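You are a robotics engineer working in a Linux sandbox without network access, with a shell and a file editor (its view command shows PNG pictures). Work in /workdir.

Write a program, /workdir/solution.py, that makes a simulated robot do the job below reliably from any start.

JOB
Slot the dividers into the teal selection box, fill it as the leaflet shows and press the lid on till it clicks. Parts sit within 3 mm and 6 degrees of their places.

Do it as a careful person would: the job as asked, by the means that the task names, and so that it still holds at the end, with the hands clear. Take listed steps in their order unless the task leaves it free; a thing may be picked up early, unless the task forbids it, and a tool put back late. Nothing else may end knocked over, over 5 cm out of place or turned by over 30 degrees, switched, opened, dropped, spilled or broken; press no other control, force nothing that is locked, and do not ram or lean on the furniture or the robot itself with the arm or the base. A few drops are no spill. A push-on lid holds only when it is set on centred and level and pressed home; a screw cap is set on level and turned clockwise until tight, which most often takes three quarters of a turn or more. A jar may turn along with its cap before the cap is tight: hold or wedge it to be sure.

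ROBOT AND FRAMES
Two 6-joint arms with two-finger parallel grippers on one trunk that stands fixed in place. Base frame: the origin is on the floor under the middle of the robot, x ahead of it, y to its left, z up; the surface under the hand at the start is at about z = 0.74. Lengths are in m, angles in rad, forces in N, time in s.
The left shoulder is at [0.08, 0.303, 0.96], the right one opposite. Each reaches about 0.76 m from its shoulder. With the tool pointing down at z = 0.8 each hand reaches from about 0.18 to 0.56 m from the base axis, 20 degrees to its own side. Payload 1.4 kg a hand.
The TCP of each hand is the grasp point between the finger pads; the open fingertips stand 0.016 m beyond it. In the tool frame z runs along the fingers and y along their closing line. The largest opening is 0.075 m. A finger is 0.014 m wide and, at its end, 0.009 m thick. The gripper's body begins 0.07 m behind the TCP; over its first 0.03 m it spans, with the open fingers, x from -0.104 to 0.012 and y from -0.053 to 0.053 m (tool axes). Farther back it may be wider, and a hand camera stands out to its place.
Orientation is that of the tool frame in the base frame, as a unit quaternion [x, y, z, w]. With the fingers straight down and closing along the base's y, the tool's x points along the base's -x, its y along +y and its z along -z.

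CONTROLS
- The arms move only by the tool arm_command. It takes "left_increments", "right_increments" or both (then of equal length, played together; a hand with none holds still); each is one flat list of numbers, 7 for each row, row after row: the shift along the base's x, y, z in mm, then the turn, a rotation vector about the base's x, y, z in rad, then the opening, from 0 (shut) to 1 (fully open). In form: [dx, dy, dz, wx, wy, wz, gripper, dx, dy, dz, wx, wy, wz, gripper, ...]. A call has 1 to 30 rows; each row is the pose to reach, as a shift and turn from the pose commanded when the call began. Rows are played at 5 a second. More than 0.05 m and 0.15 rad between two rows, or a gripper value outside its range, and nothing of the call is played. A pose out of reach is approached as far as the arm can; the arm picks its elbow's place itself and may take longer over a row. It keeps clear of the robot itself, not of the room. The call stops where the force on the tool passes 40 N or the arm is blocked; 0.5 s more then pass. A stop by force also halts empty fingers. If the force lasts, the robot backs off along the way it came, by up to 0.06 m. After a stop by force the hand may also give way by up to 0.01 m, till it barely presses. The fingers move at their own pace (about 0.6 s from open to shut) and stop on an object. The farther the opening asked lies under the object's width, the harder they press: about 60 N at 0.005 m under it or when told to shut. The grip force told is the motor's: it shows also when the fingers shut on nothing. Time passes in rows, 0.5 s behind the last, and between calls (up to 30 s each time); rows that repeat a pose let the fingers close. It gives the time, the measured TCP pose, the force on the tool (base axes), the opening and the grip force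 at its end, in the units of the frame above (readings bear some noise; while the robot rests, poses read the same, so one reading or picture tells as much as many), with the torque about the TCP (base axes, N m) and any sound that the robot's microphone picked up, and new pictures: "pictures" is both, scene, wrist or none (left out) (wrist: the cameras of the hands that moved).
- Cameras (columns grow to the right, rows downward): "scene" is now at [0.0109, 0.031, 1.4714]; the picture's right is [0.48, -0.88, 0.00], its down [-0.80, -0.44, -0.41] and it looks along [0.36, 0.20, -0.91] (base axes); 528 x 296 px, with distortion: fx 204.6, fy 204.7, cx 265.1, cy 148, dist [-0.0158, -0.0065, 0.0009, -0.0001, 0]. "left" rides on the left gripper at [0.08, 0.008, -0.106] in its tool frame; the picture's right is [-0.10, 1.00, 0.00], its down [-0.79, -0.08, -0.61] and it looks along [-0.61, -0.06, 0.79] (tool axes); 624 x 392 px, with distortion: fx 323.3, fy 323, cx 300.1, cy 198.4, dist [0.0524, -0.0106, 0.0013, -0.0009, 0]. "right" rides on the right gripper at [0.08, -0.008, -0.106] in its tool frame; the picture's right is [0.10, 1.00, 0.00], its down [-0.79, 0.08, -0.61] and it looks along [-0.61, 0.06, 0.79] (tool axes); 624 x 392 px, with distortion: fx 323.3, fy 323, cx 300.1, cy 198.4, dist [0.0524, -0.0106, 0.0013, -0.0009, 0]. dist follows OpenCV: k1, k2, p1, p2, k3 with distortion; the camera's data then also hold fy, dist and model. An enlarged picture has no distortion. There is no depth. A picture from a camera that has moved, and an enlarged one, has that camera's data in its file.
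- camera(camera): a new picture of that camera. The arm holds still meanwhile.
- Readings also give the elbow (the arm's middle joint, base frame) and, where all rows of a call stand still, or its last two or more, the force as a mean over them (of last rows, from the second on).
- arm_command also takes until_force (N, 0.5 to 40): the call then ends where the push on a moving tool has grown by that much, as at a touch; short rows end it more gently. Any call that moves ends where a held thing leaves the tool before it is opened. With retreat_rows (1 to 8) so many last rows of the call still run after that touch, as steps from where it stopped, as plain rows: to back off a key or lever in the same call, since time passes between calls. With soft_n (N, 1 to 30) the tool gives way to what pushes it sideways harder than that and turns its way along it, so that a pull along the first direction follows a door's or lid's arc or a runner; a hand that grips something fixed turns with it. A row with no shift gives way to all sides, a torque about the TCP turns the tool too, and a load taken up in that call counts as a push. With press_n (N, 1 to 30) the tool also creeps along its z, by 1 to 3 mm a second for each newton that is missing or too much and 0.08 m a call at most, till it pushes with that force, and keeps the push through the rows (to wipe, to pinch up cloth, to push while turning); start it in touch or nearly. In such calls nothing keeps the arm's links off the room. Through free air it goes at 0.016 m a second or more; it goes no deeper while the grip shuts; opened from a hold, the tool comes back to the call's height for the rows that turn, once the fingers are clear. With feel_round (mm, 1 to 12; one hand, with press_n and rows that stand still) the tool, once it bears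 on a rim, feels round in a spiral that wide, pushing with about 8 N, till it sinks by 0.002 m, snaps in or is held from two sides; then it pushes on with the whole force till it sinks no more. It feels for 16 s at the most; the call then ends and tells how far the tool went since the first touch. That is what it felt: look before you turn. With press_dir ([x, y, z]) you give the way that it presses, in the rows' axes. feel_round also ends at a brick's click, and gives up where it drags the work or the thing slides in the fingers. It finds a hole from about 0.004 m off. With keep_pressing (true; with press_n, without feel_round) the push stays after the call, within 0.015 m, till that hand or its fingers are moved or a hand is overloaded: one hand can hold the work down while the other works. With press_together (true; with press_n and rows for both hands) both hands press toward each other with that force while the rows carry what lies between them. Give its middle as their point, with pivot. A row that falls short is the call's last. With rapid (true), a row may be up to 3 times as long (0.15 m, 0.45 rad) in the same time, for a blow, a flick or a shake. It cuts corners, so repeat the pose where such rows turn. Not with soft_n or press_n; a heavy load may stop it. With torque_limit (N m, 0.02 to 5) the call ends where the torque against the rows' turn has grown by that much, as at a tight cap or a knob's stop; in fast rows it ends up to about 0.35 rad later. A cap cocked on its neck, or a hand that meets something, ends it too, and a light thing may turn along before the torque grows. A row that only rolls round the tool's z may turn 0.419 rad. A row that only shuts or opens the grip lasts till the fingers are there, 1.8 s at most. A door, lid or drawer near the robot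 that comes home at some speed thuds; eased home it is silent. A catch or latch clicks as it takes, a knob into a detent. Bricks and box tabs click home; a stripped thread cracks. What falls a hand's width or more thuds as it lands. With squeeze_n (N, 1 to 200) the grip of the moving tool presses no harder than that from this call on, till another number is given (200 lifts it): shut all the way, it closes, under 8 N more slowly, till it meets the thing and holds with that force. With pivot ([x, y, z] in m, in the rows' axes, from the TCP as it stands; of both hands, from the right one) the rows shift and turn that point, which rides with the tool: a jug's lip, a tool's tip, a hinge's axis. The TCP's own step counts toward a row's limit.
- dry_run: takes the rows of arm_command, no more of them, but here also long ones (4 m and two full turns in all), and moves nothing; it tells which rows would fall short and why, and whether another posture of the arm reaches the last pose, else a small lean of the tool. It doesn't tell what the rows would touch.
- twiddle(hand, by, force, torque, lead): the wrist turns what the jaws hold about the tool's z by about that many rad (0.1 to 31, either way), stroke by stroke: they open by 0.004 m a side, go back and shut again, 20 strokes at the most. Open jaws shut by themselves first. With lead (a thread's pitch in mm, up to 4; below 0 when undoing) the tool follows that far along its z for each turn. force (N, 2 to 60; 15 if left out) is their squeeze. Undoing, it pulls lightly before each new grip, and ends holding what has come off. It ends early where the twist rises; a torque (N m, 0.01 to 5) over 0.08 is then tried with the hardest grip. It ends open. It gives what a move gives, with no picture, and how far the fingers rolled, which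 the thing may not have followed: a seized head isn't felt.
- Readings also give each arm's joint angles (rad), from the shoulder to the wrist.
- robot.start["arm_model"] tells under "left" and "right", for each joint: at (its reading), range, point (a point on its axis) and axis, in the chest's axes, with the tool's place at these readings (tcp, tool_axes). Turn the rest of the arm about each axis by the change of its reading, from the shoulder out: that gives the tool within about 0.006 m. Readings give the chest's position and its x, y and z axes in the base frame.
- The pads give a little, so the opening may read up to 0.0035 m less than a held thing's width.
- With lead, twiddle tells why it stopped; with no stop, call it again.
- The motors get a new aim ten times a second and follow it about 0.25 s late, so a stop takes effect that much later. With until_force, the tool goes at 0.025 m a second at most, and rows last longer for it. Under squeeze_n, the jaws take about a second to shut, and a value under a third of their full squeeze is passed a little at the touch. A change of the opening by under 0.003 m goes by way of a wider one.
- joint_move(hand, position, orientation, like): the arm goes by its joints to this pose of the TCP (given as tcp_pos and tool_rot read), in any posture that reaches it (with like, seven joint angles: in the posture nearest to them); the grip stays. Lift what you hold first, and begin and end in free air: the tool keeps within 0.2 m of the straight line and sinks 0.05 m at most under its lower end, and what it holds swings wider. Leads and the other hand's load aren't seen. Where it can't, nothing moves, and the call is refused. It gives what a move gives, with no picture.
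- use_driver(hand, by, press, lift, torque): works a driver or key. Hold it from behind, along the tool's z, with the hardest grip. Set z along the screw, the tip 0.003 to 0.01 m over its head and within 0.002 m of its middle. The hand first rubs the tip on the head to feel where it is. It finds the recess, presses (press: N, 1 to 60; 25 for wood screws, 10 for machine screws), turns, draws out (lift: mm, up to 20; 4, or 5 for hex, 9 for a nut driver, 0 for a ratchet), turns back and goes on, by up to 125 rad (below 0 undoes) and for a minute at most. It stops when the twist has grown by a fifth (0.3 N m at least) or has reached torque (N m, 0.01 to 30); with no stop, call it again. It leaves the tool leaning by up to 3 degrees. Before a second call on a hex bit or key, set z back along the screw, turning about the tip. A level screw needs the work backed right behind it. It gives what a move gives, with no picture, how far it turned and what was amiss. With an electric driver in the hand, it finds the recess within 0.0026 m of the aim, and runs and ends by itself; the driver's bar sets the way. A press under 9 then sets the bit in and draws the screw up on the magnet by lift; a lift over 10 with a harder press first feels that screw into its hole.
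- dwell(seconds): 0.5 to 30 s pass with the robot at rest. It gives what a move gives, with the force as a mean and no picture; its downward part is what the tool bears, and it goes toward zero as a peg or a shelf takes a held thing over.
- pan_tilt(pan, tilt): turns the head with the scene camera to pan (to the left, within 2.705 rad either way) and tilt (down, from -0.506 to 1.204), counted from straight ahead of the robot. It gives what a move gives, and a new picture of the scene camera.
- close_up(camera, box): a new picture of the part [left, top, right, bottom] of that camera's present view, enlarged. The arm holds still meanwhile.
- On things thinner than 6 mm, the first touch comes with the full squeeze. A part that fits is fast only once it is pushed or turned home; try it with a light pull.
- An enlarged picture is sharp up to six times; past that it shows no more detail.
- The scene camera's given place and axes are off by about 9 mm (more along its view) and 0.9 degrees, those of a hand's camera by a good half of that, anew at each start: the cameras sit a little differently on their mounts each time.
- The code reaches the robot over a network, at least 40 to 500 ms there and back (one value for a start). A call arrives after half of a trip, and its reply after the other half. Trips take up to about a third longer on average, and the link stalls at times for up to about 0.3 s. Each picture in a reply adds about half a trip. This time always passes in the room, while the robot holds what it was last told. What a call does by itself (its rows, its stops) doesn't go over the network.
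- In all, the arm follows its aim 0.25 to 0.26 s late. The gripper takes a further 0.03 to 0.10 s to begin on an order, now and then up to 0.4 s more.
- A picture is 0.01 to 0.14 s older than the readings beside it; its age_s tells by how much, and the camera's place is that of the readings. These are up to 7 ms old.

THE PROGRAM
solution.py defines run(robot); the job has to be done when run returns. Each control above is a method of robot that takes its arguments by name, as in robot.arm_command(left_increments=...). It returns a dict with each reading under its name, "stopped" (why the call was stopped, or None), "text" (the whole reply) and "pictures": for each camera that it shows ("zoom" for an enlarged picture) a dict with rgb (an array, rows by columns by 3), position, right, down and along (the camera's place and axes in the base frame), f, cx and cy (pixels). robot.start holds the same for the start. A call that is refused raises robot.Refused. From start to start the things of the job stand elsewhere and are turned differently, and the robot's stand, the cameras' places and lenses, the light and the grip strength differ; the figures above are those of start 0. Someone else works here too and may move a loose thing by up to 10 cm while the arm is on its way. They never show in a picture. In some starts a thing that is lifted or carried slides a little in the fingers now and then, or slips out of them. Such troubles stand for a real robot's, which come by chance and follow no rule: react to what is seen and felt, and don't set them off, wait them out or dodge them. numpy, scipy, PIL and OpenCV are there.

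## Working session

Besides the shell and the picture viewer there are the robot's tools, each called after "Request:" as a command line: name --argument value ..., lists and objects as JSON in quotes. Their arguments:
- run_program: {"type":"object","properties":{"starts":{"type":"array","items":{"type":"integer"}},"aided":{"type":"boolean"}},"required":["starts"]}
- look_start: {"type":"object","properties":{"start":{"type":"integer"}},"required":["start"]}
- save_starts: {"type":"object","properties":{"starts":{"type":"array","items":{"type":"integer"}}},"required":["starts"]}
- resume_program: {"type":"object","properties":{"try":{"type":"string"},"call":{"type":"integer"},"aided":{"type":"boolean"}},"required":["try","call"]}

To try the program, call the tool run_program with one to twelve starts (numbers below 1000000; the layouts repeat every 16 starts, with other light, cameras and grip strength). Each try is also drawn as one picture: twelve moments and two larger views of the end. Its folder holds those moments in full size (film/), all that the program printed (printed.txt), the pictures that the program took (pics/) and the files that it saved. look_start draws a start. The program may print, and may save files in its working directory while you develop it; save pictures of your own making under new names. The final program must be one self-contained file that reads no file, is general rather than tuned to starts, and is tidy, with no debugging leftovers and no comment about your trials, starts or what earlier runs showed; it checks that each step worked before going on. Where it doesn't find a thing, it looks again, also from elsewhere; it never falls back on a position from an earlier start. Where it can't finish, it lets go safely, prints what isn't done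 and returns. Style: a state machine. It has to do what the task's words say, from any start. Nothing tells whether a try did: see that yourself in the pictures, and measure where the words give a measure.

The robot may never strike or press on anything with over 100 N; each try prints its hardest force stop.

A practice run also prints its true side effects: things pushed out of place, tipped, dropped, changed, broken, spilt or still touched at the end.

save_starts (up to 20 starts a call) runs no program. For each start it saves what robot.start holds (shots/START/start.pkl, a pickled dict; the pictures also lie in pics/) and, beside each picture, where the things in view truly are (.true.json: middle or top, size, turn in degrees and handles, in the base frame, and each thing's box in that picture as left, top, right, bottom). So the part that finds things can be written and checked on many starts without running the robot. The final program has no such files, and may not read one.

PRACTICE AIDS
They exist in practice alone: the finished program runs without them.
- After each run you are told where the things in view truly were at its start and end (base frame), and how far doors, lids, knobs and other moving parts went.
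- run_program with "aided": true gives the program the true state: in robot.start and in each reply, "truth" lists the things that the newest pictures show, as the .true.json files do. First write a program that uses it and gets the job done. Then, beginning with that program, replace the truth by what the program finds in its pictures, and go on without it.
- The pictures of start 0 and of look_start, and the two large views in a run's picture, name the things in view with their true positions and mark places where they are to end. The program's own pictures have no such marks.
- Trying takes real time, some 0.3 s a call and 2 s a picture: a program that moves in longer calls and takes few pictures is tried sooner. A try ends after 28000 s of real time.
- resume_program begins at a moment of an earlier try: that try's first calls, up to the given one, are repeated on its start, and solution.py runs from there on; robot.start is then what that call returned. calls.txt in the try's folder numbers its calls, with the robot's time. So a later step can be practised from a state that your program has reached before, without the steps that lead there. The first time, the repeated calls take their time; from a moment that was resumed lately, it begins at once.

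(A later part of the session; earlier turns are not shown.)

```bash
cd /workdir && sed -n 322,470p s/e_job.py
```

```text
        parts = [part for part in self.loose if part.kind is goal.kind]
        arms = self.arms if goal.kind in BROWNIES else self.arms[::-1]
        self.move = plan_draw(arms, self.loose, self.box, MOST_DRAW - self.drawn)
        if self.move is None and parts:
            self.move = plan_move(arms, parts, self.loose, self.box @ goal.pose, self.box)
        if self.move is None:
            dbg("no plan for", goal.kind.name, len(parts))  #DBG
            return self.survey if self.again("survey", 2) else self.sweep if self.again("sweep", 2) else self.give_up
        dbg("== %d" % LEAFLET.index(goal), goal.kind.name, self.move.arm.side, self.move.pick[:3, 3] * 1000, "yaw %.0f>%.0f pitch %.1f" % (np.degrees(yaw_of(self.move.pick)), np.degrees(yaw_of(self.move.place)), self.move.pitch))  #DBG
        self.move.goal = goal
        return self.scout

    def scout(self):
        """Look at the part and its neighbours from a little way off."""
        move, arm = self.move, self.move.arm
        self.engage(arm)
        arm.go(raised(move.hand_at(move.pick), HOVER) @ frame(-Z * 0.06), opening=move.kind.wide)
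        middle = move.pick[:2, 3]
        self.take_stock([arm.look()], middle - 0.13, middle + 0.13, [move.kind])
        for part in self.loose:
            pick = part.kind.nearest(part.pose, move.pick)
            if part.kind is move.kind and part.distance(move.pick) < 15 * MM and abs(wrap(yaw_of(pick) - yaw_of(move.pick))) < 0.15:
                move.part, move.pick = part, pick
                return self.take_aim
        dbg("scout: gone")  #DBG
        return self.choose

    def take_aim(self):
        move, arm, kind = self.move, self.move.arm, self.move.kind
        for _ in range(3):
            arm.line(raised(move.hand_at(move.pick), HOVER), 0.007)
            view = arm.look()
            near = steps_to(8 * MM, MM)
            guess = search(view, inverse(view.pose) @ move.pick, move.looks, (0, near), (1, near))
            pose = arm.measure(view, move.pick, move.looks, ON_TABLE, 0.45 if kind is LID else 0.55, [guess], (5, 3, 2))
            dbg("aim", arm.last_fit.shift * 1000, "share %.2f s %.1f" % (arm.last_fit.share, arm.last_fit.surprise), lvl=2 if pose is not None else 1)  #DBG
            if pose is None:
                self.loose.remove(move.part)
                return self.back_off
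            move.pick = move.part.pose = pose
            miss = to_twist(inverse(raised(pose, HOVER)) @ move.held)
            dbg("  miss", miss * 1000, lvl=2)  #DBG
            if np.abs(miss[:2]).max() < 5 * MM and abs(miss[5]) < 0.04:
                break
        return self.grasp

    def grasp(self):
        move, arm, kind = self.move, self.move.arm, self.move.kind
        for _ in range(3):
            arm.line(move.hand_at(move.pick), 0.004)
            if abs((move.held - move.pick)[2, 3]) < 2 * MM:
                break
        arm.trim(move.hand_at(move.pick), 0.9 * MM)
        view = arm.look()
        fit = best_fit(view, move.looks, inverse(view.pose) @ move.pick, spread([0.8 * MM] * 2, 0.6 * MM, [0.004] * 2, 0.01), reaches=(6, 3, 2))
        dbg("last look", fit.shift * 1000, "share %.2f" % fit.share)  #DBG
        if fit.share < 0.35:
            return self.back_off
        # The fingers centre the part between them, and square it unless its knob is round.
        off = to_twist(inverse(move.held) @ view.pose @ fit.T) * [1, 0, 1, kind is LID, 1, kind is LID]
        reply = arm.grip(0, 6, squeeze_n=kind.squeeze)
        move.hold = move.hold @ from_twist(off)
        dbg("grasp off", off * 1000, "width %.1f" % (arm.width * 1000), reply[arm.side + "_finger_force"])  #DBG
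        if not move.gripped:
            return self.back_off
        if move.draw:
            return self.draw_rack
        if kind in BROWNIES:
            self.learn_warp(arm.look())
        self.loose.remove(move.part)
        self.holding = True
        arm.line(raised(arm.pose, BOX_TOP + 12 * MM + kind.size[2] - move.held[2, 3]), 0.007, 0.3, hold=0)
        return self.show_divider if kind in DIVIDERS else self.carry

    def back_off(self):
        dbg("BACK OFF")  #DBG
        self.release(self.move.kind.wide)
        return self.choose

    def draw_rack(self):
        """Draw the rack out by the gripped divider."""
        move, arm = self.move, self.move.arm
        before, extra = arm.pose, 0.0
        for _ in range(4):
            arm.line(frame(X * (move.draw + extra)) @ before, 0.003, 0)
            drawn = (arm.pose - before)[0, 3]
            dbg("drawn", move.draw * 1000, (arm.pose - before)[:3, 3] * 1000, arm.force)  #DBG
            if drawn > move.draw - 2 * MM:
                break
            extra = min(extra + 0.8 * (move.draw - drawn), 15 * MM)
        self.drawn += max(drawn, 2 * MM)
        for part in self.loose:
            if part.kind in DIVIDERS:
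                part.pose = frame(X * drawn) @ part.pose
        self.release()
        return self.choose

    # -- states: putting it in place

    def seek_held(self, view, reach, tilt):
        """Search for a brownie or the lid in the fingers, as far as it may have slid and turned."""
        move = self.move
        T = inverse(move.arm.mount) @ move.hold @ move.warp
        near = steps_to(reach, 1.5 * MM)
        guess = search(view, T, move.held_looks(), (0, near), (2, near), (4, steps_to(tilt, 0.04)))
        fits = [best_fit(view, move.held_looks(), start, IN_FINGERS, reaches=(5, 3, 2, 2)) for start in (T, guess)]
        fit = max(fits, key=lambda fit: fit.count + 3 * (fit is fits[0]))
        dbg("seek held", to_twist(inverse(T) @ fit.T) * 1000, "share %.2f n %d w %.1f" % (fit.share, fit.count, move.arm.width * 1000))  #DBG
        return fit

    def learn_warp(self, view):
        """Note how far the fit of a freshly squeezed brownie is from where it truly is."""
        fit = self.seek_held(view, 3 * MM, 0.04)
        self.move.warp = inverse(self.move.hold) @ self.move.arm.mount @ fit.T
        self.move.match = fit.share

    def held_still(self, view, **options):
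        """Whether a brownie lies in the fingers as it did."""
        move = self.move
        expected = inverse(move.arm.mount) @ move.hold @ move.warp
        fit = best_fit(view, move.held_looks(**options), expected, spread([0.15 * MM] * 3, [0.004] * 3), reaches=(2,))
        dbg("held still", "share %.2f of %.2f w %.1f f %.1f" % (fit.share, move.match, move.arm.width * 1000, self.robot.last.get(move.arm.side + "_finger_force", -1)), lvl=2)  #DBG
        return fit.share > (0.4 if options else max(0.45, 0.75 * move.match))

    def sight_held(self, view):
        """Measure how the part lies in the fingers. Returns whether it is there."""
        move, arm, kind = self.move, self.move.arm, self.move.kind
        if not move.gripped:
            return False
        if kind in BROWNIES:
            if self.held_still(view):
                return True
            fit = self.seek_held(view, 12 * MM, 0.6)
            move.match = fit.share
        else:
            doubt = KNOB_IN_FINGERS if kind is LID else DIVIDER_IN_FINGERS
            fit = best_fit(view, move.held_looks(), inverse(arm.mount) @ move.hold, doubt)
            dbg("held", fit.shift * 1000, "share %.2f n %d w %.1f" % (fit.share, fit.count, arm.width * 1000), lvl=2 if fit.share > 0.4 and fit.surprise < 2 else 1)  #DBG
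        if fit.share > 0.4:
            move.hold = arm.mount @ fit.T @ inverse(move.warp)
        return fit.share > 0.4 or kind in DIVIDERS

    def sight_side_on(self):
        """Measure from the head how a divider lies along the fingers."""
        move = self.move
        view = self.head_on_box()
        doubt = spread(10 * MM, 0.4 * MM, 2 * MM, 0.01, 0.1, 0.004)
        expected = inverse(view.pose) @ move.held
        guess = search(view, expected, move.kind.model(), (0, steps_to(30 * MM, 1.5 * MM)), (2, steps_to(9 * MM, 1.5 * MM)), (4, steps_to(0.5, 0.02)))
```

```bash
cd /workdir && cat s/a_geo.py s/b_view.py s/c_parts.py
```

```text
from collections import Counter
from contextlib import suppress
from functools import cached_property

import cv2
import numpy as np
from scipy.ndimage import gaussian_filter1d, map_coordinates, maximum_filter
from scipy.spatial.transform import Rotation

X, Y, Z = np.eye(3)
MM = 0.001


# ---------------------------------------------------------------- geometry

def turn(w):
    return cv2.Rodrigues(np.asarray(w, float))[0]


def turn_vector(R):
    return Rotation.from_matrix(R).as_rotvec()


def frame(p=(0, 0, 0), R=None):
    T = np.eye(4)
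    T[:3, 3] = p
    if R is not None:
        T[:3, :3] = R
    return T


def level(p, yaw=0.0):
    return frame(p, turn(Z * yaw))


def inverse(T):
    return frame(-T[:3, :3].T @ T[:3, 3], T[:3, :3].T)


def apply(T, points):
    return np.asarray(points, float) @ T[:3, :3].T + T[:3, 3]


def from_twist(v):
    return frame(v[:3], turn(v[3:]))


def to_twist(T):
    return np.r_[T[:3, 3], turn_vector(T[:3, :3])]


def raised(T, height):
    return frame(Z * height) @ T


def yaw_of(T):
    return np.arctan2(T[1, 0], T[0, 0])


def wrap(angle, period=2 * np.pi):
    return (angle + period / 2) % period - period / 2


def unit(v):
    return v / np.maximum(np.linalg.norm(v, axis=-1, keepdims=True), 1e-12)


def skew(v):
    return np.cross(np.eye(3), v)


def spread(*sigmas):
    return np.diag(np.square(np.hstack(sigmas)))


def hand_down(p, yaw=0.0, pitch=0.0):
    """Tool pose with the fingers down; pitch leans them away from the hand's camera."""
    return frame(p, turn(Z * yaw) @ turn(-Y * pitch) @ np.diag([-1.0, 1.0, -1.0]))


# ---------------------------------------------------------------- pictures and edge fitting

TEAL = np.array([-1.0, 0.5, 0.5])
LIGHT = np.array([0.4, 0.3, 0.3])


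class View:
    """A picture with its lens, its place in the world and the pixels hidden by the hand."""

    def __init__(self, picture):
        self.picture = picture
        self.rgb = np.asarray(picture["rgb"], np.float32)
        self.size = np.array(self.rgb.shape[1::-1])
        axes = np.array([picture["right"], picture["down"], picture["along"]]).T
        self.pose = frame(picture["position"], Rotation.from_matrix(axes).as_matrix())
        self.focal = np.array([picture["f"], picture.get("fy", picture["f"])])
        self.centre = np.array([picture["cx"], picture["cy"]])
        self.dist = np.array(picture.get("dist", np.zeros(5)), float)
        self.hidden = np.zeros(self.rgb.shape[:2], np.uint8)

    @cached_property
    def slopes(self):
        soft = cv2.GaussianBlur(self.rgb, (0, 0), 1.2)
        return np.stack(np.gradient(soft, axis=(1, 0)), -1)

    @cached_property
    def tints(self):
        """Redness, yellowness and lightness in logarithms, less the picture's colour cast."""
        tints = np.log(self.rgb + 10) @ np.float32([[1, 0, 1 / 3], [-1, 1, 1 / 3], [0, -1, 1 / 3]])
        hues, grey = tints[::4, ::4, :2].reshape(-1, 2), np.zeros(2)
        for radius in (0.25, 0.15, 0.1):
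            near = np.linalg.norm(hues - grey, axis=1) < radius
            grey = np.median(hues[near], 0) if near.any() else grey
        return tints - np.float32([*grey, 0])

    def project(self, points):
        """Pixels of points that are given in the camera's frame."""
        depth = np.maximum(points[..., 2], 1e-3)
        x, y = (np.clip(points[..., i] / depth, -1.6, 1.6) for i in (0, 1))
        k1, k2, p1, p2, k3 = self.dist
        r2 = x * x + y * y
        k = 1 + r2 * (k1 + r2 * (k2 + r2 * k3))
        bent = [x * k + 2 * p1 * x * y + p2 * (r2 + 2 * x * x), y * k + p1 * (r2 + 2 * y * y) + 2 * p2 * x * y]
        return np.stack(bent, -1) * self.focal + self.centre

    def pixels(self, world_points):
        return self.project(apply(inverse(self.pose), world_points))

    def colours(self, uv):
        where = [uv[..., 1], uv[..., 0]]
        return np.stack([map_coordinates(self.rgb[..., c], where, order=1, mode="nearest") for c in range(3)], -1)

    def tints_at(self, world_points):
        """The tints at those of some points that the picture shows."""
        uv = self.pixels(world_points)
        where = uv[self.shows(uv)].T[::-1]
        return np.stack([map_coordinates(self.tints[..., c], where, order=1) for c in range(3)], -1)

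    def shows(self, uv):
        cell = np.clip(np.round(uv).astype(int), 0, self.size - 1)
        inside = np.all((uv > 3) & (uv < self.size - 4), -1)
        return inside & (self.hidden[cell[..., 1], cell[..., 0]] == 0)

    def hide(self, points, margin):
        """Mark the outline of points in the camera's frame as hidden."""
        hull = cv2.convexHull(np.round(self.project(points)).astype(np.int32))
        cv2.fillConvexPoly(self.hidden, hull, 1)
        cv2.polylines(self.hidden, [hull], True, 1, 2 * margin + 1)


class Edge:
    """Points along an edge of a model. Going outward the picture drops in `tone`, changes in any
    way if that is None, or has a thin bright line in it if `line` is set."""

    def __init__(self, points, along, outward, tone=None, least=2.5, line=False, span=1.5):
        self.points = points
        self.along, self.outward = (np.broadcast_to(v, points.shape) for v in (along, outward))
        self.tone, self.least, self.line, self.span = tone, least, line, span

    def pictured(self, view, T):
        """The points that a view shows, their pixels, and the ways along and out across the edge."""
        uv = view.project(apply(T, self.points))
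        seen = view.shows(uv)
        points, uv = self.points[seen], uv[seen]
        along = unit(view.project(apply(T, points + self.along[seen] * 1e-4)) - uv)
        across = along[:, ::-1] * [1, -1]
        outward = view.project(apply(T, points + self.outward[seen] * 1e-4)) - uv
        return points, uv, along, across * np.where(np.sum(across * outward, 1) < 0, -1, 1)[:, None]


def steps_to(span, step):
    count = int(round(span / step))
    return np.arange(-count, count + 1) * step


def search(view, T, model, *ranges):
    """The pose near T at which a model's edges stand out best. The ranges are (axis, values),
    with the axes of a twist: 0 to 2 shift and 3 to 5 turn."""
    grids = [[np.zeros(1)] * 3, [np.zeros(1)] * 3]
    for axis, values in ranges:
        grids[axis // 3][axis % 3] = values
    shifts, spins = (np.stack(np.meshgrid(*grid), -1).reshape(-1, 3) for grid in grids)
    best = (-np.inf, T)
    for spin in spins:
        turned = T @ frame(R=turn(spin))
        votes, count = np.zeros(len(shifts)), 10
        for edge in model(inverse(turned)[:3, 3]):
            points, _, _, across = edge.pictured(view, turned)
            uv = view.project(apply(turned, points) + (shifts @ T[:3, :3].T)[:, None])
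            cell = np.clip(np.round(uv).astype(int), 0, view.size - 1)
            slope = np.einsum("spcd,pd->spc", view.slopes[cell[..., 1], cell[..., 0]], across)
            strength = np.linalg.norm(slope, axis=2) if edge.tone is None else -slope @ edge.tone
            votes += np.sum(view.shows(uv) * strength / (np.abs(strength) + 3 * edge.least), 1)
            count += len(points)
        if votes.max() / count > best[0]:
            best = (votes.max() / count, T @ frame(shifts[np.argmax(votes)], turn(spin)))
    return best[1]


def trace(view, T, edge, reach):
    """Look for an edge within `reach` pixels of where the model's pose T puts it."""
    points, uv, along, across = edge.pictured(view, T)
    steps = np.arange(-reach - 4, reach + 4.1, 0.5)
    grid = uv[:, None] + steps[:, None] * across[:, None]
    strip = np.mean([view.colours(grid + k * along[:, None]) for k in np.arange(-edge.span, edge.span + 0.1, 1.5)], 0)
    if edge.line:
        strength = -4 * gaussian_filter1d(strip @ edge.tone, 2.4, axis=1, order=2)
    else:
        slope = 2 * gaussian_filter1d(strip, 1.5, axis=1, order=1)
        strength = np.linalg.norm(slope, axis=2) if edge.tone is None else -slope @ edge.tone
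    left, mid, right = strength[:, 7:-9], strength[:, 8:-8], strength[:, 9:-7]
    peaks = mid * ((mid >= left) & (mid > right) & (mid > edge.least))
    best = np.argmax(peaks / (1 + (steps[8:-8] / reach) ** 2), 1)
    rows = np.arange(len(points))
    a, b, c = left[rows, best], mid[rows, best], right[rows, best]
    offset = steps[8:-8][best] + np.clip(0.25 * (a - c) / np.minimum(a - 2 * b + c, -1e-6), -0.5, 0.5)
    hits = uv + offset[:, None] * across
    found = (peaks[rows, best] > 0) & view.shows(hits)
    return points[found], hits[found], across[found], len(points)


class Fit:
    """Pose T of a model in a camera's frame, from its edges and from an expected pose with the
    covariance `doubt`. `share` is the part of the visible edge points that agree with it."""

    def __init__(self, view, model, expected, doubt, guess, reaches):
        self.T = expected if guess is None else guess
        self.doubt, self.share, self.count = doubt, 0.0, 0
        prior = np.linalg.inv(doubt)
        for reach in reaches:
            traces = [trace(view, self.T, edge, reach) for edge in model(inverse(self.T)[:3, 3])]
            if sum(len(t[0]) for t in traces) < 6:
                self.share, self.count = 0.0, 0
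                break
            points, hits, across = (np.concatenate([t[i] for t in traces]) for i in range(3))
            scale = max(reach / 4, 0.5)

            def misses(T):
                return np.sum((view.project(apply(T, points)) - hits) * across, 1)

            for _ in range(4):
                miss = misses(self.T)
                J = np.array([misses(self.T @ from_twist(d)) - miss for d in 1e-6 * np.eye(6)]).T / 1e-6
                weight = 1 / (1 + (miss / scale) ** 2) / (1 + scale ** 2)
                self.doubt = np.linalg.inv(J.T @ (J * weight[:, None]) + prior)
                pull = J.T @ (weight * miss) + prior @ to_twist(inverse(expected) @ self.T)
                self.T = self.T @ from_twist(-self.doubt @ pull)
            self.count = int(np.sum(np.abs(misses(self.T)) < 1.0))
            self.share = self.count / sum(t[3] for t in traces)
        self.shift = to_twist(inverse(expected) @ self.T)
        self.surprise = float(np.sqrt(self.shift @ prior @ self.shift))


def best_fit(view, model, expected, doubt, guesses=(None,), reaches=(8, 4, 2.5, 2)):
    """The fit, from one of several first guesses, that the most edge points agree with."""
    fit = max((Fit(view, model, expected, doubt, guess, reaches) for guess in guesses), key=lambda fit: fit.count)
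    dbg_fit(view, fit, model)  #DBG
    return fit


# ---------------------------------------------------------------- the parts and the fingers

TABLE = 0.74
SIDES = np.array([X, Y, -X, -Y])

# The box's frame lies in the middle of its rim, at the rim's top.
BOX_TOP = TABLE + 45 * MM
BOX_HALF, RIM_RADIUS, BOX_DEPTH = 81 * MM, 1.5 * MM, 35.5 * MM
SLOT, CELL = 26 * MM, 52.3 * MM
DIVIDER = np.array([155, 3, 22]) * MM
BROWNIE, BROWNIE_HEIGHT = 40 * MM, 30 * MM
LID_HALF = 84.3 * MM
RACK_TOP, RACKED_TOP, TRAYED_TOP = TABLE + 12 * MM, TABLE + 30 * MM, TABLE + 33.5 * MM

# A finger's edges in the tool's frame (mm); y counts outward from its pad.
FINGER_FRONT = 6.0
FINGER_OUTER = np.array([[-36, -24, -14, -6, -2, 2, 8, 14], [17.2, 12.27, 8.0, 5.81, 5.32, 4.58, 3.53, 2.48]])
FINGER_BACK = np.array([[-40, -30, -20, -10, 0, 8, 15], [-65.9, -51.4, -38.1, -29.5, -19.9, -12.9, -7.0],
                        [1.68, 2.39, 0.94, 0.43, -0.31, -0.42, -0.31]])
FINGER_TIP = 16 * MM
FULL_OPENING = 75 * MM


def finger_edges(opening):
    edges = []
    for side in (-1, 1):
        z = np.linspace(13, -35, 25)
        outer = np.c_[np.full(25, FINGER_FRONT), side * np.interp(z, *FINGER_OUTER), z]
        z = np.linspace(13, -39, 18)
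        back = np.c_[np.interp(z, *FINGER_BACK[:2]), side * np.interp(z, *FINGER_BACK[::2]), z]
        pad = side * Y * opening / 2
        for points, outward in ((outer, side * Y), (back, -side * Y)):
            edges.append(Edge(points * MM + pad, unit(np.gradient(points, axis=0)), outward, least=6))
        tip = np.array([FINGER_FRONT * MM, side * MM, FINGER_TIP]) + pad
        edges.append(Edge(np.tile(tip, (4, 1)), Y, Z, least=6))
    return edges


def box_edges(eye):
    """The rim's outline against what is not teal, and the light line round the floor."""
    edges = []
    for normal in SIDES:
        along = np.cross(Z, normal)
        s = np.linspace(-72, 72, 37)[:, None] * MM
        axis = normal * (BOX_HALF - RIM_RADIUS) - Z * RIM_RADIUS
        outward = unit(np.cross(axis - eye, along))
        outward *= np.sign(outward @ normal)
        beyond = eye @ normal - (BOX_HALF - RIM_RADIUS)
        if beyond < -4 * MM:
            edges.append(Edge(axis + outward * RIM_RADIUS + s * along, along, outward, TEAL))
        elif beyond > 4 * MM:
            edges.append(Edge(axis - outward * RIM_RADIUS + s * along, along, -outward, Y))
        if beyond < -20 * MM:
            floor = normal * 77.1 * MM - Z * 34.5 * MM + s[np.abs(np.abs(s[:, 0]) - SLOT) > 9 * MM] * along
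            at_rim = floor + (eye - floor) * (-floor[:, 2:] / (eye[2] - floor[:, 2:]))
            edges.append(Edge(floor[np.abs(at_rim[:, :2]).max(1) < 76 * MM], along, normal, X, 0.8, line=True))
    return edges


def aim_at_box(view, T):
    """Turn the box's expected pose T in the camera's frame till it covers the teal patch."""
    corners = np.array([[x, y, z] for x in (-1, 1) for y in (-1, 1) for z in (-0.4, 0)]) * BOX_HALF
    outline = np.concatenate([np.linspace(a, b, 9) for a in corners for b in corners])
    step, pad = 4, 18
    small = view.size // step
    shape = np.zeros(small[::-1] + 2 * pad, np.float32)
    cv2.fillConvexPoly(shape, cv2.convexHull(np.round(view.project(apply(T, outline)) / step + pad).astype(np.int32)), 1)
    teal = np.where(view.rgb @ TEAL > 0.12 * view.rgb[..., 1] + 3, 1.0, -1.0) * (view.hidden == 0)
    teal = cv2.resize(teal.astype(np.float32), tuple(small.tolist()), interpolation=cv2.INTER_AREA)
    best = cv2.minMaxLoc(cv2.matchTemplate(shape, teal, cv2.TM_CCORR))[3]
    du, dv = (pad - np.array(best)) * step / view.focal
    return frame(R=turn([-dv, du, 0])) @ T


def box_guesses(view, T, span):
    """Poses near T that cover the teal patch, from nearer to farther by a part `span` of the distance."""
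    return [aim_at_box(view, frame(k * T[:3, 3]) @ T) for k in steps_to(span, span / 3)]
```

```bash
cd /workdir && cat s/c2_find.py
```

```text
def circle(radius, z, angles, centre=(0, 0), **looks):
    out = np.c_[np.cos(angles), np.sin(angles), 0 * angles]
    return Edge(out * radius + [*centre, z], np.cross(Z, out), out, **looks)


def brownie_edges(eye, kind, width=BROWNIE, boxed=False):
    """The top's far edges, the layers of the near sides and the dots; `width` is that along y."""
    edges = []
    for normal in SIDES:
        along = np.cross(Z, normal)
        s = np.linspace(-16, 16, 13)[:, None] * MM * along
        beyond = eye @ normal - BROWNIE / 2
        if beyond > 0.11 * eye[2]:
            edges += [Edge(normal * BROWNIE / 2 - Z * depth + s, along, -Z) for depth in kind.layers[:1 if boxed else 2]]
        elif beyond < 0.025 * eye[2]:
            axis = normal * (BROWNIE / 2 - 1.1 * MM) - Z * 1.1 * MM
            outward = unit(np.cross(axis - eye, along))
            outward *= np.sign(outward @ normal)
            edges.append(Edge(axis + outward * 1.1 * MM + s, along, outward, least=1.5))
    angles = np.linspace(0, 2 * np.pi, 8 if len(kind.dots) > 1 else 20, endpoint=False)
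    edges += [circle(kind.dot_radius, 0.2 * MM, angles, dot, tone=-LIGHT) for dot in kind.dots]
    for edge in edges:
        edge.points = edge.points * [1, width / BROWNIE, 1]
    return edges


def divider_edges(eye, kind, racked=False):
    """In the rack, the top's edges. Over the box, the outline, whether seen from above or side on."""
    s = np.linspace(-72, 72, 37)[:, None] * MM
    whole = s[np.abs(np.abs(s[:, 0]) - SLOT) > 5 * MM]
    half, near = DIVIDER / 2, Y * np.sign(eye[1])
    side_on = abs(eye[1]) > 0.2 * eye[2] and not racked
    inner = np.abs(whole[:, 0]) < (40 * MM if racked else 1)
    edges = []
    for part, tone in ((whole[inner], LIGHT if racked or side_on else -TEAL), (whole[~inner], None)):
        edges += [Edge(part * X - near * half[1], X, -near, tone, 4),
                  Edge(part * X + near * half[1] - Z * (0 if racked else DIVIDER[2]), X, near, tone, 4)]
    for end in (X, -X):
        facing = eye @ end > half[0]
        if side_on:
            corner = end * half[0] + near * half[1] * (-1 if facing else 1)
            edges.append(Edge(corner - Z * np.linspace(5, 17, 7)[:, None] * MM, Z, end, least=4, span=0))
        else:
            corner = end * (half[0] - MM) - Z * (DIVIDER[2] - MM if facing else MM)
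            edges.append(Edge(np.tile(corner, (4, 1)), Y, end, least=3, span=0))
    return edges


def knob_edges(eye, kind):
    """The outline of the teal knob on the clear lid."""
    heading = np.arctan2(eye[1], eye[0])
    return [circle(13.55 * MM, -0.4 * MM, heading + np.pi + np.linspace(-1.6, 1.6, 19), tone=TEAL),
            circle(13.85 * MM, -21 * MM, heading + np.linspace(-1.1, 1.1, 13), tone=TEAL)]


class Kind:
    """A kind of part, with how it is seen and gripped. A part's frame lies in the middle of its top."""

    def __init__(self, name, edges, size, turns, depth, wide, parted, squeeze, **looks):
        self.name, self.edges, self.size = name, edges, np.array(size)
        self.turns = [level(0, 2 * np.pi * i / turns) for i in range(turns)]
        self.depth, self.wide, self.parted = (length * MM for length in (depth, wide, parted))
        self.squeeze = squeeze
        self.__dict__.update(looks)
        self.corners = np.array([[x, y, z] for x in (-0.5, 0.5) for y in (-0.5, 0.5) for z in (0, -1)]) * self.size

    def model(self, **options):
        return lambda eye: self.edges(eye, self, **options)

    def hand_on(self, pitch, depth=None):
        """The tool's pose, in the part's frame, for a grip that leans by `pitch`."""
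        T = hand_down(0, 0, pitch)
        T[:3, 3] = Z * (6 * MM * abs(np.sin(pitch)) - (depth or self.depth)) - T[:3, :3] @ [-2 * MM, 0, FINGER_TIP]
        return T

    def nearest(self, pose, other):
        """The one among a part's like poses that is turned most nearly as another pose."""
        return max((pose @ T for T in self.turns), key=lambda T: T[:3, 0] @ other[:3, 0])


def divider(name):
    return Kind(name, divider_edges, DIVIDER, 2, depth=9, wide=22, parted=18, squeeze=40)


def brownie(name, layers, dot_radius, dots=((0, 0),)):
    return Kind(name, brownie_edges, (BROWNIE, BROWNIE, BROWNIE_HEIGHT), 4, depth=9, wide=55, parted=46, squeeze=2.5,
                layers=np.array(layers) * MM, dot_radius=dot_radius * MM, dots=np.array(dots) * MM)


NOTCH_UP, NOTCH_DOWN = divider("notch-up divider"), divider("notch-down divider")
RASPBERRY = brownie("raspberry brownie", (4.5, 28.9), 5.95)
TOFFEE = brownie("toffee brownie", (6.4, 21), 8.95)
PISTACHIO = brownie("pistachio blondie", (0.9, 28.9), 2.8, [(x, y) for x in (-9, 9) for y in (-9, 9)])
LID = Kind("lid", knob_edges, (2 * LID_HALF, 2 * LID_HALF, 33 * MM), 4, depth=16, wide=45, parted=45, squeeze=40)
DIVIDERS, BROWNIES = (NOTCH_UP, NOTCH_DOWN), (RASPBERRY, TOFFEE, PISTACHIO)


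class Part:
    def __init__(self, kind, pose):
        self.kind, self.pose = kind, pose

    def distance(self, pose):
        return np.linalg.norm(self.pose[:2, 3] - pose[:2, 3])


def in_cells(kind, *cells):
    return [Part(kind, level([i * CELL, j * CELL, BROWNIE_HEIGHT - BOX_DEPTH])) for i, j in cells]


# The leaflet's steps, as places in the box's frame.
DIVIDER_TOP = -13 * MM
LEAFLET = [*(Part(NOTCH_UP, level([x, 0, DIVIDER_TOP], np.pi / 2)) for x in (SLOT, -SLOT)),
           *(Part(NOTCH_DOWN, level([0, y, DIVIDER_TOP])) for y in (SLOT, -SLOT)),
           *in_cells(RASPBERRY, (0, 0)),
           *in_cells(TOFFEE, (0, -1), (1, 0), (-1, 0), (0, 1)),
           *in_cells(PISTACHIO, (1, -1), (-1, -1), (1, 1), (-1, 1)),
           Part(LID, level(Z * 24.5 * MM))]


# ---------------------------------------------------------------- finding things

class Plan:
    """The tints of some views, laid flat onto a level plane."""

    STEP = 1.5 * MM

    def __init__(self, views, height, low, high):
        self.views = views
        x, y = (np.arange(a, b, self.STEP) for a, b in zip(low, high))
        self.points = np.stack(np.broadcast_arrays(x[:, None], y, height), -1)
        tints, nearest = np.zeros(self.points.shape, np.float32), np.zeros(self.points.shape[:2])
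        for view in views:
            uv = view.pixels(self.points).astype(np.float32)
            inward = self.inward(view, uv)
            better = inward > nearest
            tints[better] = cv2.remap(view.tints, uv[..., 0], uv[..., 1], cv2.INTER_LINEAR)[better]
            nearest[better] = inward[better]
        self.red, self.yellow, self.light = np.moveaxis(tints, 2, 0)
        self.seen = nearest > 0

    @staticmethod
    def inward(view, uv):
        return np.min(np.minimum(uv, view.size - uv), -1) * view.shows(uv)

    def best_view(self, point):
        return max(self.views, key=lambda view: self.inward(view, view.pixels(point)))

    def covers(self, part):
        cells = np.round((apply(part.pose, part.kind.corners * [1, 1, 0])[:, :2] - self.points[0, 0, :2]) / self.STEP).astype(int)
        return np.all((cells >= 0) & (cells < self.seen.shape)) and self.seen[tuple(cells.T)].all()

    def mean(self, values, outer, inner=0.0):
        """The mean of the seen values in a ring round each point."""
        radius = np.hypot(*np.meshgrid(*[steps_to(outer, self.STEP)] * 2))
        ring = ((radius <= outer) & (radius >= inner)).astype(np.float32)
        total, weight = (cv2.filter2D(np.float32(v * self.seen), -1, ring) for v in (values, 1))
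        return total / np.maximum(weight, 0.6 * ring.sum())

    def peaks(self, score, least, apart, most):
        tops = np.argwhere((score > least) & (score >= maximum_filter(score, 5)))
        found = []
        for top in sorted(map(tuple, tops), key=lambda top: -score[top]):
            if all(np.linalg.norm(self.points[top] - other) > apart for other in found):
                found.append(self.points[top])
        return found[:most]


def ramp(values, start, full):
    return np.clip((values - start) / (full - start), 0, 1)


ROUGH = spread([3 * MM] * 2, 2 * MM, [0.01] * 2, 0.06)


def confirm(view, model, pose, least, *ranges):
    """Search for a model round a pose in the world and fit it. Returns its pose, or None."""
    guess = search(view, inverse(view.pose) @ pose, model, *ranges)
    fit = best_fit(view, model, guess, ROUGH, reaches=(4, 2.5, 2))
    dbg("confirm", pose[:3, 3] * 1000, (view.pose @ fit.T)[:3, 3] * 1000, "share %.2f n %d" % (fit.share, fit.count), lvl=3)  #DBG
    if fit.share < least or fit.count < 15:
        return None
    found = view.pose @ fit.T
    return level(found[:3, 3], yaw_of(found))


def is_iced(view, pose):
    """Whether the border of a brownie's top is of one hue."""
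    border = np.concatenate([normal * 15 * MM + steps_to(14 * MM, 2 * MM)[:, None] * np.cross(Z, normal) for normal in SIDES])
    tints = view.tints_at(apply(pose, border))
    if len(tints) < 30:
        return False
    low, middle, high = np.percentile(tints[:, :2], [10, 50, 90], axis=0)
    return np.all(high - low < 0.17 + 0.2 * np.abs(middle))


def find_brownies(plan, known):
    pink = ramp(plan.red, 0.1, 0.25) * ramp(plan.yellow - 0.15 * plan.red, 0.08, -0.02)
    orange = ramp(plan.red, 0.04, 0.13) * ramp(plan.yellow, -0.03, 0.04)
    dark_dot = ramp(plan.mean(plan.light, 17 * MM, 11 * MM) - plan.mean(plan.light, 7 * MM), -0.05, 0.15)
    green = plan.yellow - 1.5 * plan.red
    specks = ramp(plan.mean(green, 2.2 * MM) - plan.mean(green, 7 * MM, 4.5 * MM), 0.06, 0.25)
    pale = ramp(np.abs(plan.red), 0.2, 0.1)
    fours = []
    for yaw in np.arange(0, np.pi / 2, 0.13):
        shifts = [np.round(apply(level(0, yaw), [*dot, 0])[:2] / plan.STEP).astype(int) for dot in PISTACHIO.dots]
        fours.append(np.mean(np.sort([np.roll(specks, shift, (0, 1)) for shift in shifts], 0)[:3], 0))
    scores = {RASPBERRY: plan.mean(pink, 21 * MM),
              TOFFEE: plan.mean(orange, 20 * MM, 11 * MM) * dark_dot * (1 - 0.5 * plan.mean(orange, 7 * MM)),
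              PISTACHIO: cv2.blur(np.max(fours, 0), (2, 2)) * plan.mean(pale, 18 * MM)}
    plan.scores = scores  #DBG
    leads = [(part.kind, part.pose[:3, 3]) for part in known if part.kind in BROWNIES and plan.covers(part)]
    leads += [(kind, point) for kind, score in scores.items() for point in plan.peaks(score, 0.4, 20 * MM, 12)]
    near, found = steps_to(9 * MM, 1.5 * MM), []
    for kind, point in leads:
        if any(part.distance(level(point)) < 30 * MM for part in found):
            continue
        view, start = plan.best_view(point), level([*point[:2], TRAYED_TOP])
        pose = confirm(view, kind.model(), start, 0.7, (0, near), (1, near), (5, np.arange(0, np.pi / 2, 0.13)))
        if pose is None:
            continue
        as_known = any(part.kind is kind and part.distance(pose) < 8 * MM for part in known)
        if as_known or is_iced(view, pose) or confirm(view, kind.model(), pose, 0.85) is not None:
            found.append(Part(kind, pose))
    return found


def is_wood(red, yellow):
    return (red > 0.13) & (yellow > 0.17)


def racked_kind(view, pose):
    """The kind of a divider, by the two dark gaps in its top; None if it isn't cream amid wood."""
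    beside = view.tints_at(apply(pose, [[x, y, -0.018] for x in steps_to(0.036, 0.006) for y in steps_to(0.018, 0.006)]))
    top = apply(pose, steps_to(40 * MM, 0.5 * MM)[:, None] * X)
    tints = view.tints_at(top)
    if len(tints) < len(top) or abs(np.median(tints[:, 0])) > 0.12 or np.mean(is_wood(*beside.T[:2])) < 0.25:
        return None
    dips = np.median(tints[:, 2]) - gaussian_filter1d(tints[:, 2], 1.5)
    gap = int(round(2 * SLOT / (0.5 * MM)))
    dbg("notch", pose[:3, 3] * 1000, "%.2f" % np.minimum(dips[:-gap], dips[gap:]).max(), lvl=3)  #DBG
    return NOTCH_UP if np.minimum(dips[:-gap], dips[gap:]).max() > 0.12 else NOTCH_DOWN


def rack_slots(plan):
    """Poses from which to search for dividers, all across each patch of wood of the rack's size."""
    wood = np.uint8(is_wood(plan.red, plan.yellow))
    wood = cv2.morphologyEx(wood, cv2.MORPH_OPEN, np.ones((2, 2)))
    wood = cv2.morphologyEx(wood, cv2.MORPH_CLOSE, cv2.getStructuringElement(cv2.MORPH_ELLIPSE, (15, 15)))
    for outline in cv2.findContours(wood, cv2.RETR_EXTERNAL, cv2.CHAIN_APPROX_NONE)[0]:
        (column, row), sides, angle = cv2.minAreaRect(outline)
        if 55 * MM < min(sides) * plan.STEP and max(sides) * plan.STEP < 165 * MM:
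            middle = plan.points[int(row), int(column)]
            eye = plan.best_view(middle).pose[:3, 3]
            middle = eye + (middle - eye) * (eye[2] - RACK_TOP) / (eye[2] - middle[2])
            for yaw in (-np.radians(angle), np.pi / 2 - np.radians(angle)):
                for across in steps_to(66 * MM, 22 * MM):
                    yield level([*middle[:2], RACKED_TOP], yaw) @ frame(Y * across)


def find_dividers(plan, known):
    """The dividers that stand in the wooden rack."""
    found = []
    for start in [*(part.pose for part in known if part.kind in DIVIDERS), *rack_slots(plan)]:
        if found and abs(found[0].pose[:3, 0] @ start[:3, 0]) < 0.7:
            continue
        view = plan.best_view(start[:3, 3])
        pose = confirm(view, NOTCH_UP.model(racked=True), start, 0.6, (0, steps_to(12 * MM, 2 * MM)),
                       (1, steps_to(12 * MM, MM)), (5, steps_to(0.12, 0.02)))
        if pose is not None and all(abs((inverse(other.pose) @ pose)[1, 3]) > 20 * MM for other in found):
            kind = racked_kind(view, pose)
            if kind is not None:
                found.append(Part(kind, pose))
    return found


def square_lid(view, pose, span):
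    """Turn the lid's pose, by up to `span`, till the faint lines of its rim run true along its sides.
    Returns the pose, and how many times better than elsewhere the lines run there."""
    along, across = steps_to(72 * MM, 2 * MM)[:, None, None], LID_HALF + np.arange(-7, 5.1, 0.5)[:, None] * MM
    bands = np.array([normal * across + np.cross(Z, normal) * along - Z * 25 * MM for normal in SIDES])
    light = cv2.GaussianBlur(view.rgb.mean(2), (0, 0), 0.7)
    poses, scores = [pose @ level(0, yaw) for yaw in steps_to(span, 0.009)], []
    for T in poses:
        uv = view.pixels(apply(T, bands))
        strips = map_coordinates(light, [uv[..., 1], uv[..., 0]], order=1)
        slopes = (strips[..., 2:] - strips[..., :-2]) * view.shows(uv).all(2, keepdims=True)
        scores.append(np.mean(slopes / (np.abs(slopes) + 1.5), 1).var(1).sum())
    dbg("square lid", "%.1f deg, %.1f" % (np.degrees(steps_to(span, 0.009)[np.argmax(scores)]), max(scores) / (np.median(scores) + 1e-9)))  #DBG
    return poses[np.argmax(scores)], max(scores) / (np.median(scores) + 1e-9)


def find_lid(plan, known):
    teal = ramp(plan.red, -0.12, -0.25)
    score = plan.mean(teal, 14 * MM) - 2 * plan.mean(teal, 50 * MM, 35 * MM)
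    near = steps_to(10 * MM, 1.5 * MM)
    for point in plan.peaks(score, 0.5, 30 * MM, 3):
        view = plan.best_view(point)
        knob = confirm(view, LID.model(), level(point), 0.5, (0, near), (1, near))
        if knob is None:
            continue
        for part in known:
            if part.kind is LID and part.distance(knob) < 15 * MM:
                return [Part(LID, square_lid(view, level(knob[:3, 3], yaw_of(part.pose)), 0.12)[0])]
        pose, clearness = square_lid(view, knob, np.pi / 4)
        if clearness > 2.5:
            return [Part(LID, pose)]
    return []


def spot_box(plan):
    """The rough pose of the large teal patch, or None."""
    teal = ramp(plan.red, -0.1, -0.22)
    for point in plan.peaks(plan.mean(teal, 90 * MM), 0.4, 0.1, 1):
        patch = np.uint8((teal > 0.5) & (np.linalg.norm(plan.points - point, axis=2) < 0.135))
        outline = max(cv2.findContours(patch, cv2.RETR_EXTERNAL, cv2.CHAIN_APPROX_NONE)[0], key=len)
        return level(point, wrap(-np.radians(cv2.minAreaRect(outline)[2]), np.pi / 2))
    return None
```

```bash
cd /workdir && ls runs/035_start50 | grep -v "^fit\|^state" ; cat runs/035_start50/printed.txt | head -30; ls runs/035_start50/pics | head -5; sed -n 1,3p runs/035_start50/calls.txt; grep -v "confirm\|notch \[\|found\| follow \| trim \|^[0-9]* -- " runs/035_start50/dbg.txt | awk '$1>=240 && $1<=330' | tr -s ' ' | cut -c1-150
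```

```text
calls.txt
dbg.txt
film
film.png
keep.pkl
pics
printed.txt
solution.py
The box is filled and its lid is on.
000_left.json
000_left.png
000_right.json
000_right.png
000_scene.json
1 0.9 s joint_move
2 3.2 s arm_command
3 4.1 s joint_move
243 box left [-0.2 0.9 -0.2 1. 1. 2.4] share 0.86 n 67 s 1.5
243 held still share 1.00 of 0.93 w 34.3 f 3.7
243 lowered [-0.1 -0.2 -0.8 -1.5 0.9 3. ] [-1.1 0.7 -2.2]
248 box left [ 1.6 0.3 -0.4 -0.7 -3. 4.3] share 0.93 n 107 s 1.9
248 placed toffee [-52.3 0. ] world [-1.3 -0.1] 0.1 deg share 0.74
248 == 8 toffee brownie left [420.5 393.2 773.3] yaw 70>-90 pitch 0.0
252 aim [-0. -0.1 -0.2 1.2 -8.1 -1.8] share 0.98 s 0.7
252 miss [ 2.4 -2. 2.3 -4.7 7.9 1.4]
256 last look [ 2.1 0.1 1. -0.1 -0.6 3.7] share 0.85
257 grasp off [ 1.7 0. -0.9 0. -1. -0. ] width 36.7 0.9
258 seek held [ 0.2 -0.2 -0.3 0.2 -11.9 -9. ] share 0.75 n 45 w 36.7
260 held still share 0.58 of 0.75 w 27.2 f 6.5
263 held still share 0.84 of 0.75 w 27.2 f 6.3
263 box left [ 0.1 1.2 -1. 1.4 1.7 3. ] share 0.90 n 97 s 1.2
263 align [ 0.3 -0.2 -0.1 -0.5 -2.4 2. ]
265 box left [-0.1 -0.2 0.2 -0.5 -1. 0.6] share 0.91 n 71 s 0.4
265 held still share 0.80 of 0.75 w 27.2 f 6.3
265 lowered [ 0.1 -0.3 0.5 0.2 -0.7 1.9] [-0.1 -1.3 2.9]
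270 box left [ 0.5 -0.3 -0. -1.2 -2.6 -1.1] share 0.91 n 106 s 0.8
270 placed toffee [ 0. 52.3] world [2.4 0.3] 0.0 deg share 0.56
274 nudge [ 1.3 0.4 3.5 4.4 -4.4 -4.5] [-1.2 -1.1 5.4]
278 nudged [-0.3 0.3 -0.7 8.6 -1.6 -0.2] [-0.9 0.6 -0.8]
281 box left [-0.4 -0.4 -0.3 1.2 -1.1 -3.9] share 0.91 n 107 s 1.1
281 placed toffee [ 0. 52.3] world [-4. 0.] 0.2 deg share 0.65
285 nudge [ 0.3 0.1 3.2 2.6 -3.9 2.7] [1.1 0.3 4.8]
290 nudged [ -0.2 -0.8 -1.7 -15.5 0.9 1.2] [ 0.5 -1.4 1. ]
293 box left [ 0.7 -0.2 0.2 -1.2 -2.1 0.7] share 0.90 n 105 s 1.0
293 placed toffee [ 0. 52.3] world [ 2.1 -0. ] 0.1 deg share 0.56
297 nudge [ 0. 0.5 3.1 3.9 2.7 -0.4] [-1.4 -0.1 4.9]
299 nudged [-0.4 0.3 -1.7 3.7 5. 0.7] [-1.5 1.5 -0.1]
302 box left [-0.1 -0.5 0.2 0.1 -1.5 -2.9] share 0.91 n 105 s 1.0
302 placed toffee [ 0. 52.3] world [-4.3 1.8] 0.1 deg share 0.74
306 nudge [ 0.1 0.5 3.2 3.7 -0.7 -2.7] [-0.6 -0.9 4.1]
310 nudged [ 0.4 0.2 -1.9 -29.1 7.4 1.7] [ 0.5 0.7 -0.4]
313 box left [ 0.3 -0.5 -0.3 -0.5 -0.7 -1.1] share 0.92 n 110 s 1.2
313 placed toffee [ 0. 52.3] world [4.1 2. ] 0.0 deg share 0.72
313 == 9 pistachio blondie left [442.3 233.6 773.1] yaw -107>-90 pitch 0.1
317 aim [ 1.3 0.7 -1.4 -1.3 3.7 -4.6] share 0.92 s 1.2
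317 miss [-2.9 4.7 0.9 18.6 -2. 5.7]
321 last look [ 0. 0.3 0.4 0.1 -0.1 -2.1] share 0.85
322 grasp off [ 0.4 0. -0.8 -0. 1.3 -0. ] width 39.3 2.2
323 seek held [-1. -0.1 1.1 1.7 6.2 -1.6] share 0.93 n 67 w 39.3
325 held still share 0.92 of 0.93 w 39.3 f 1.8
328 held still share 0.83 of 0.93 w 39.3 f 1.7
328 box left [ 1.1 0.2 0.5 -1.3 -1.1 3.7] share 0.81 n 67 s 1.0
328 align [ 0.9 -2.1 0.1 -2.2 2.1 -8.1]
```

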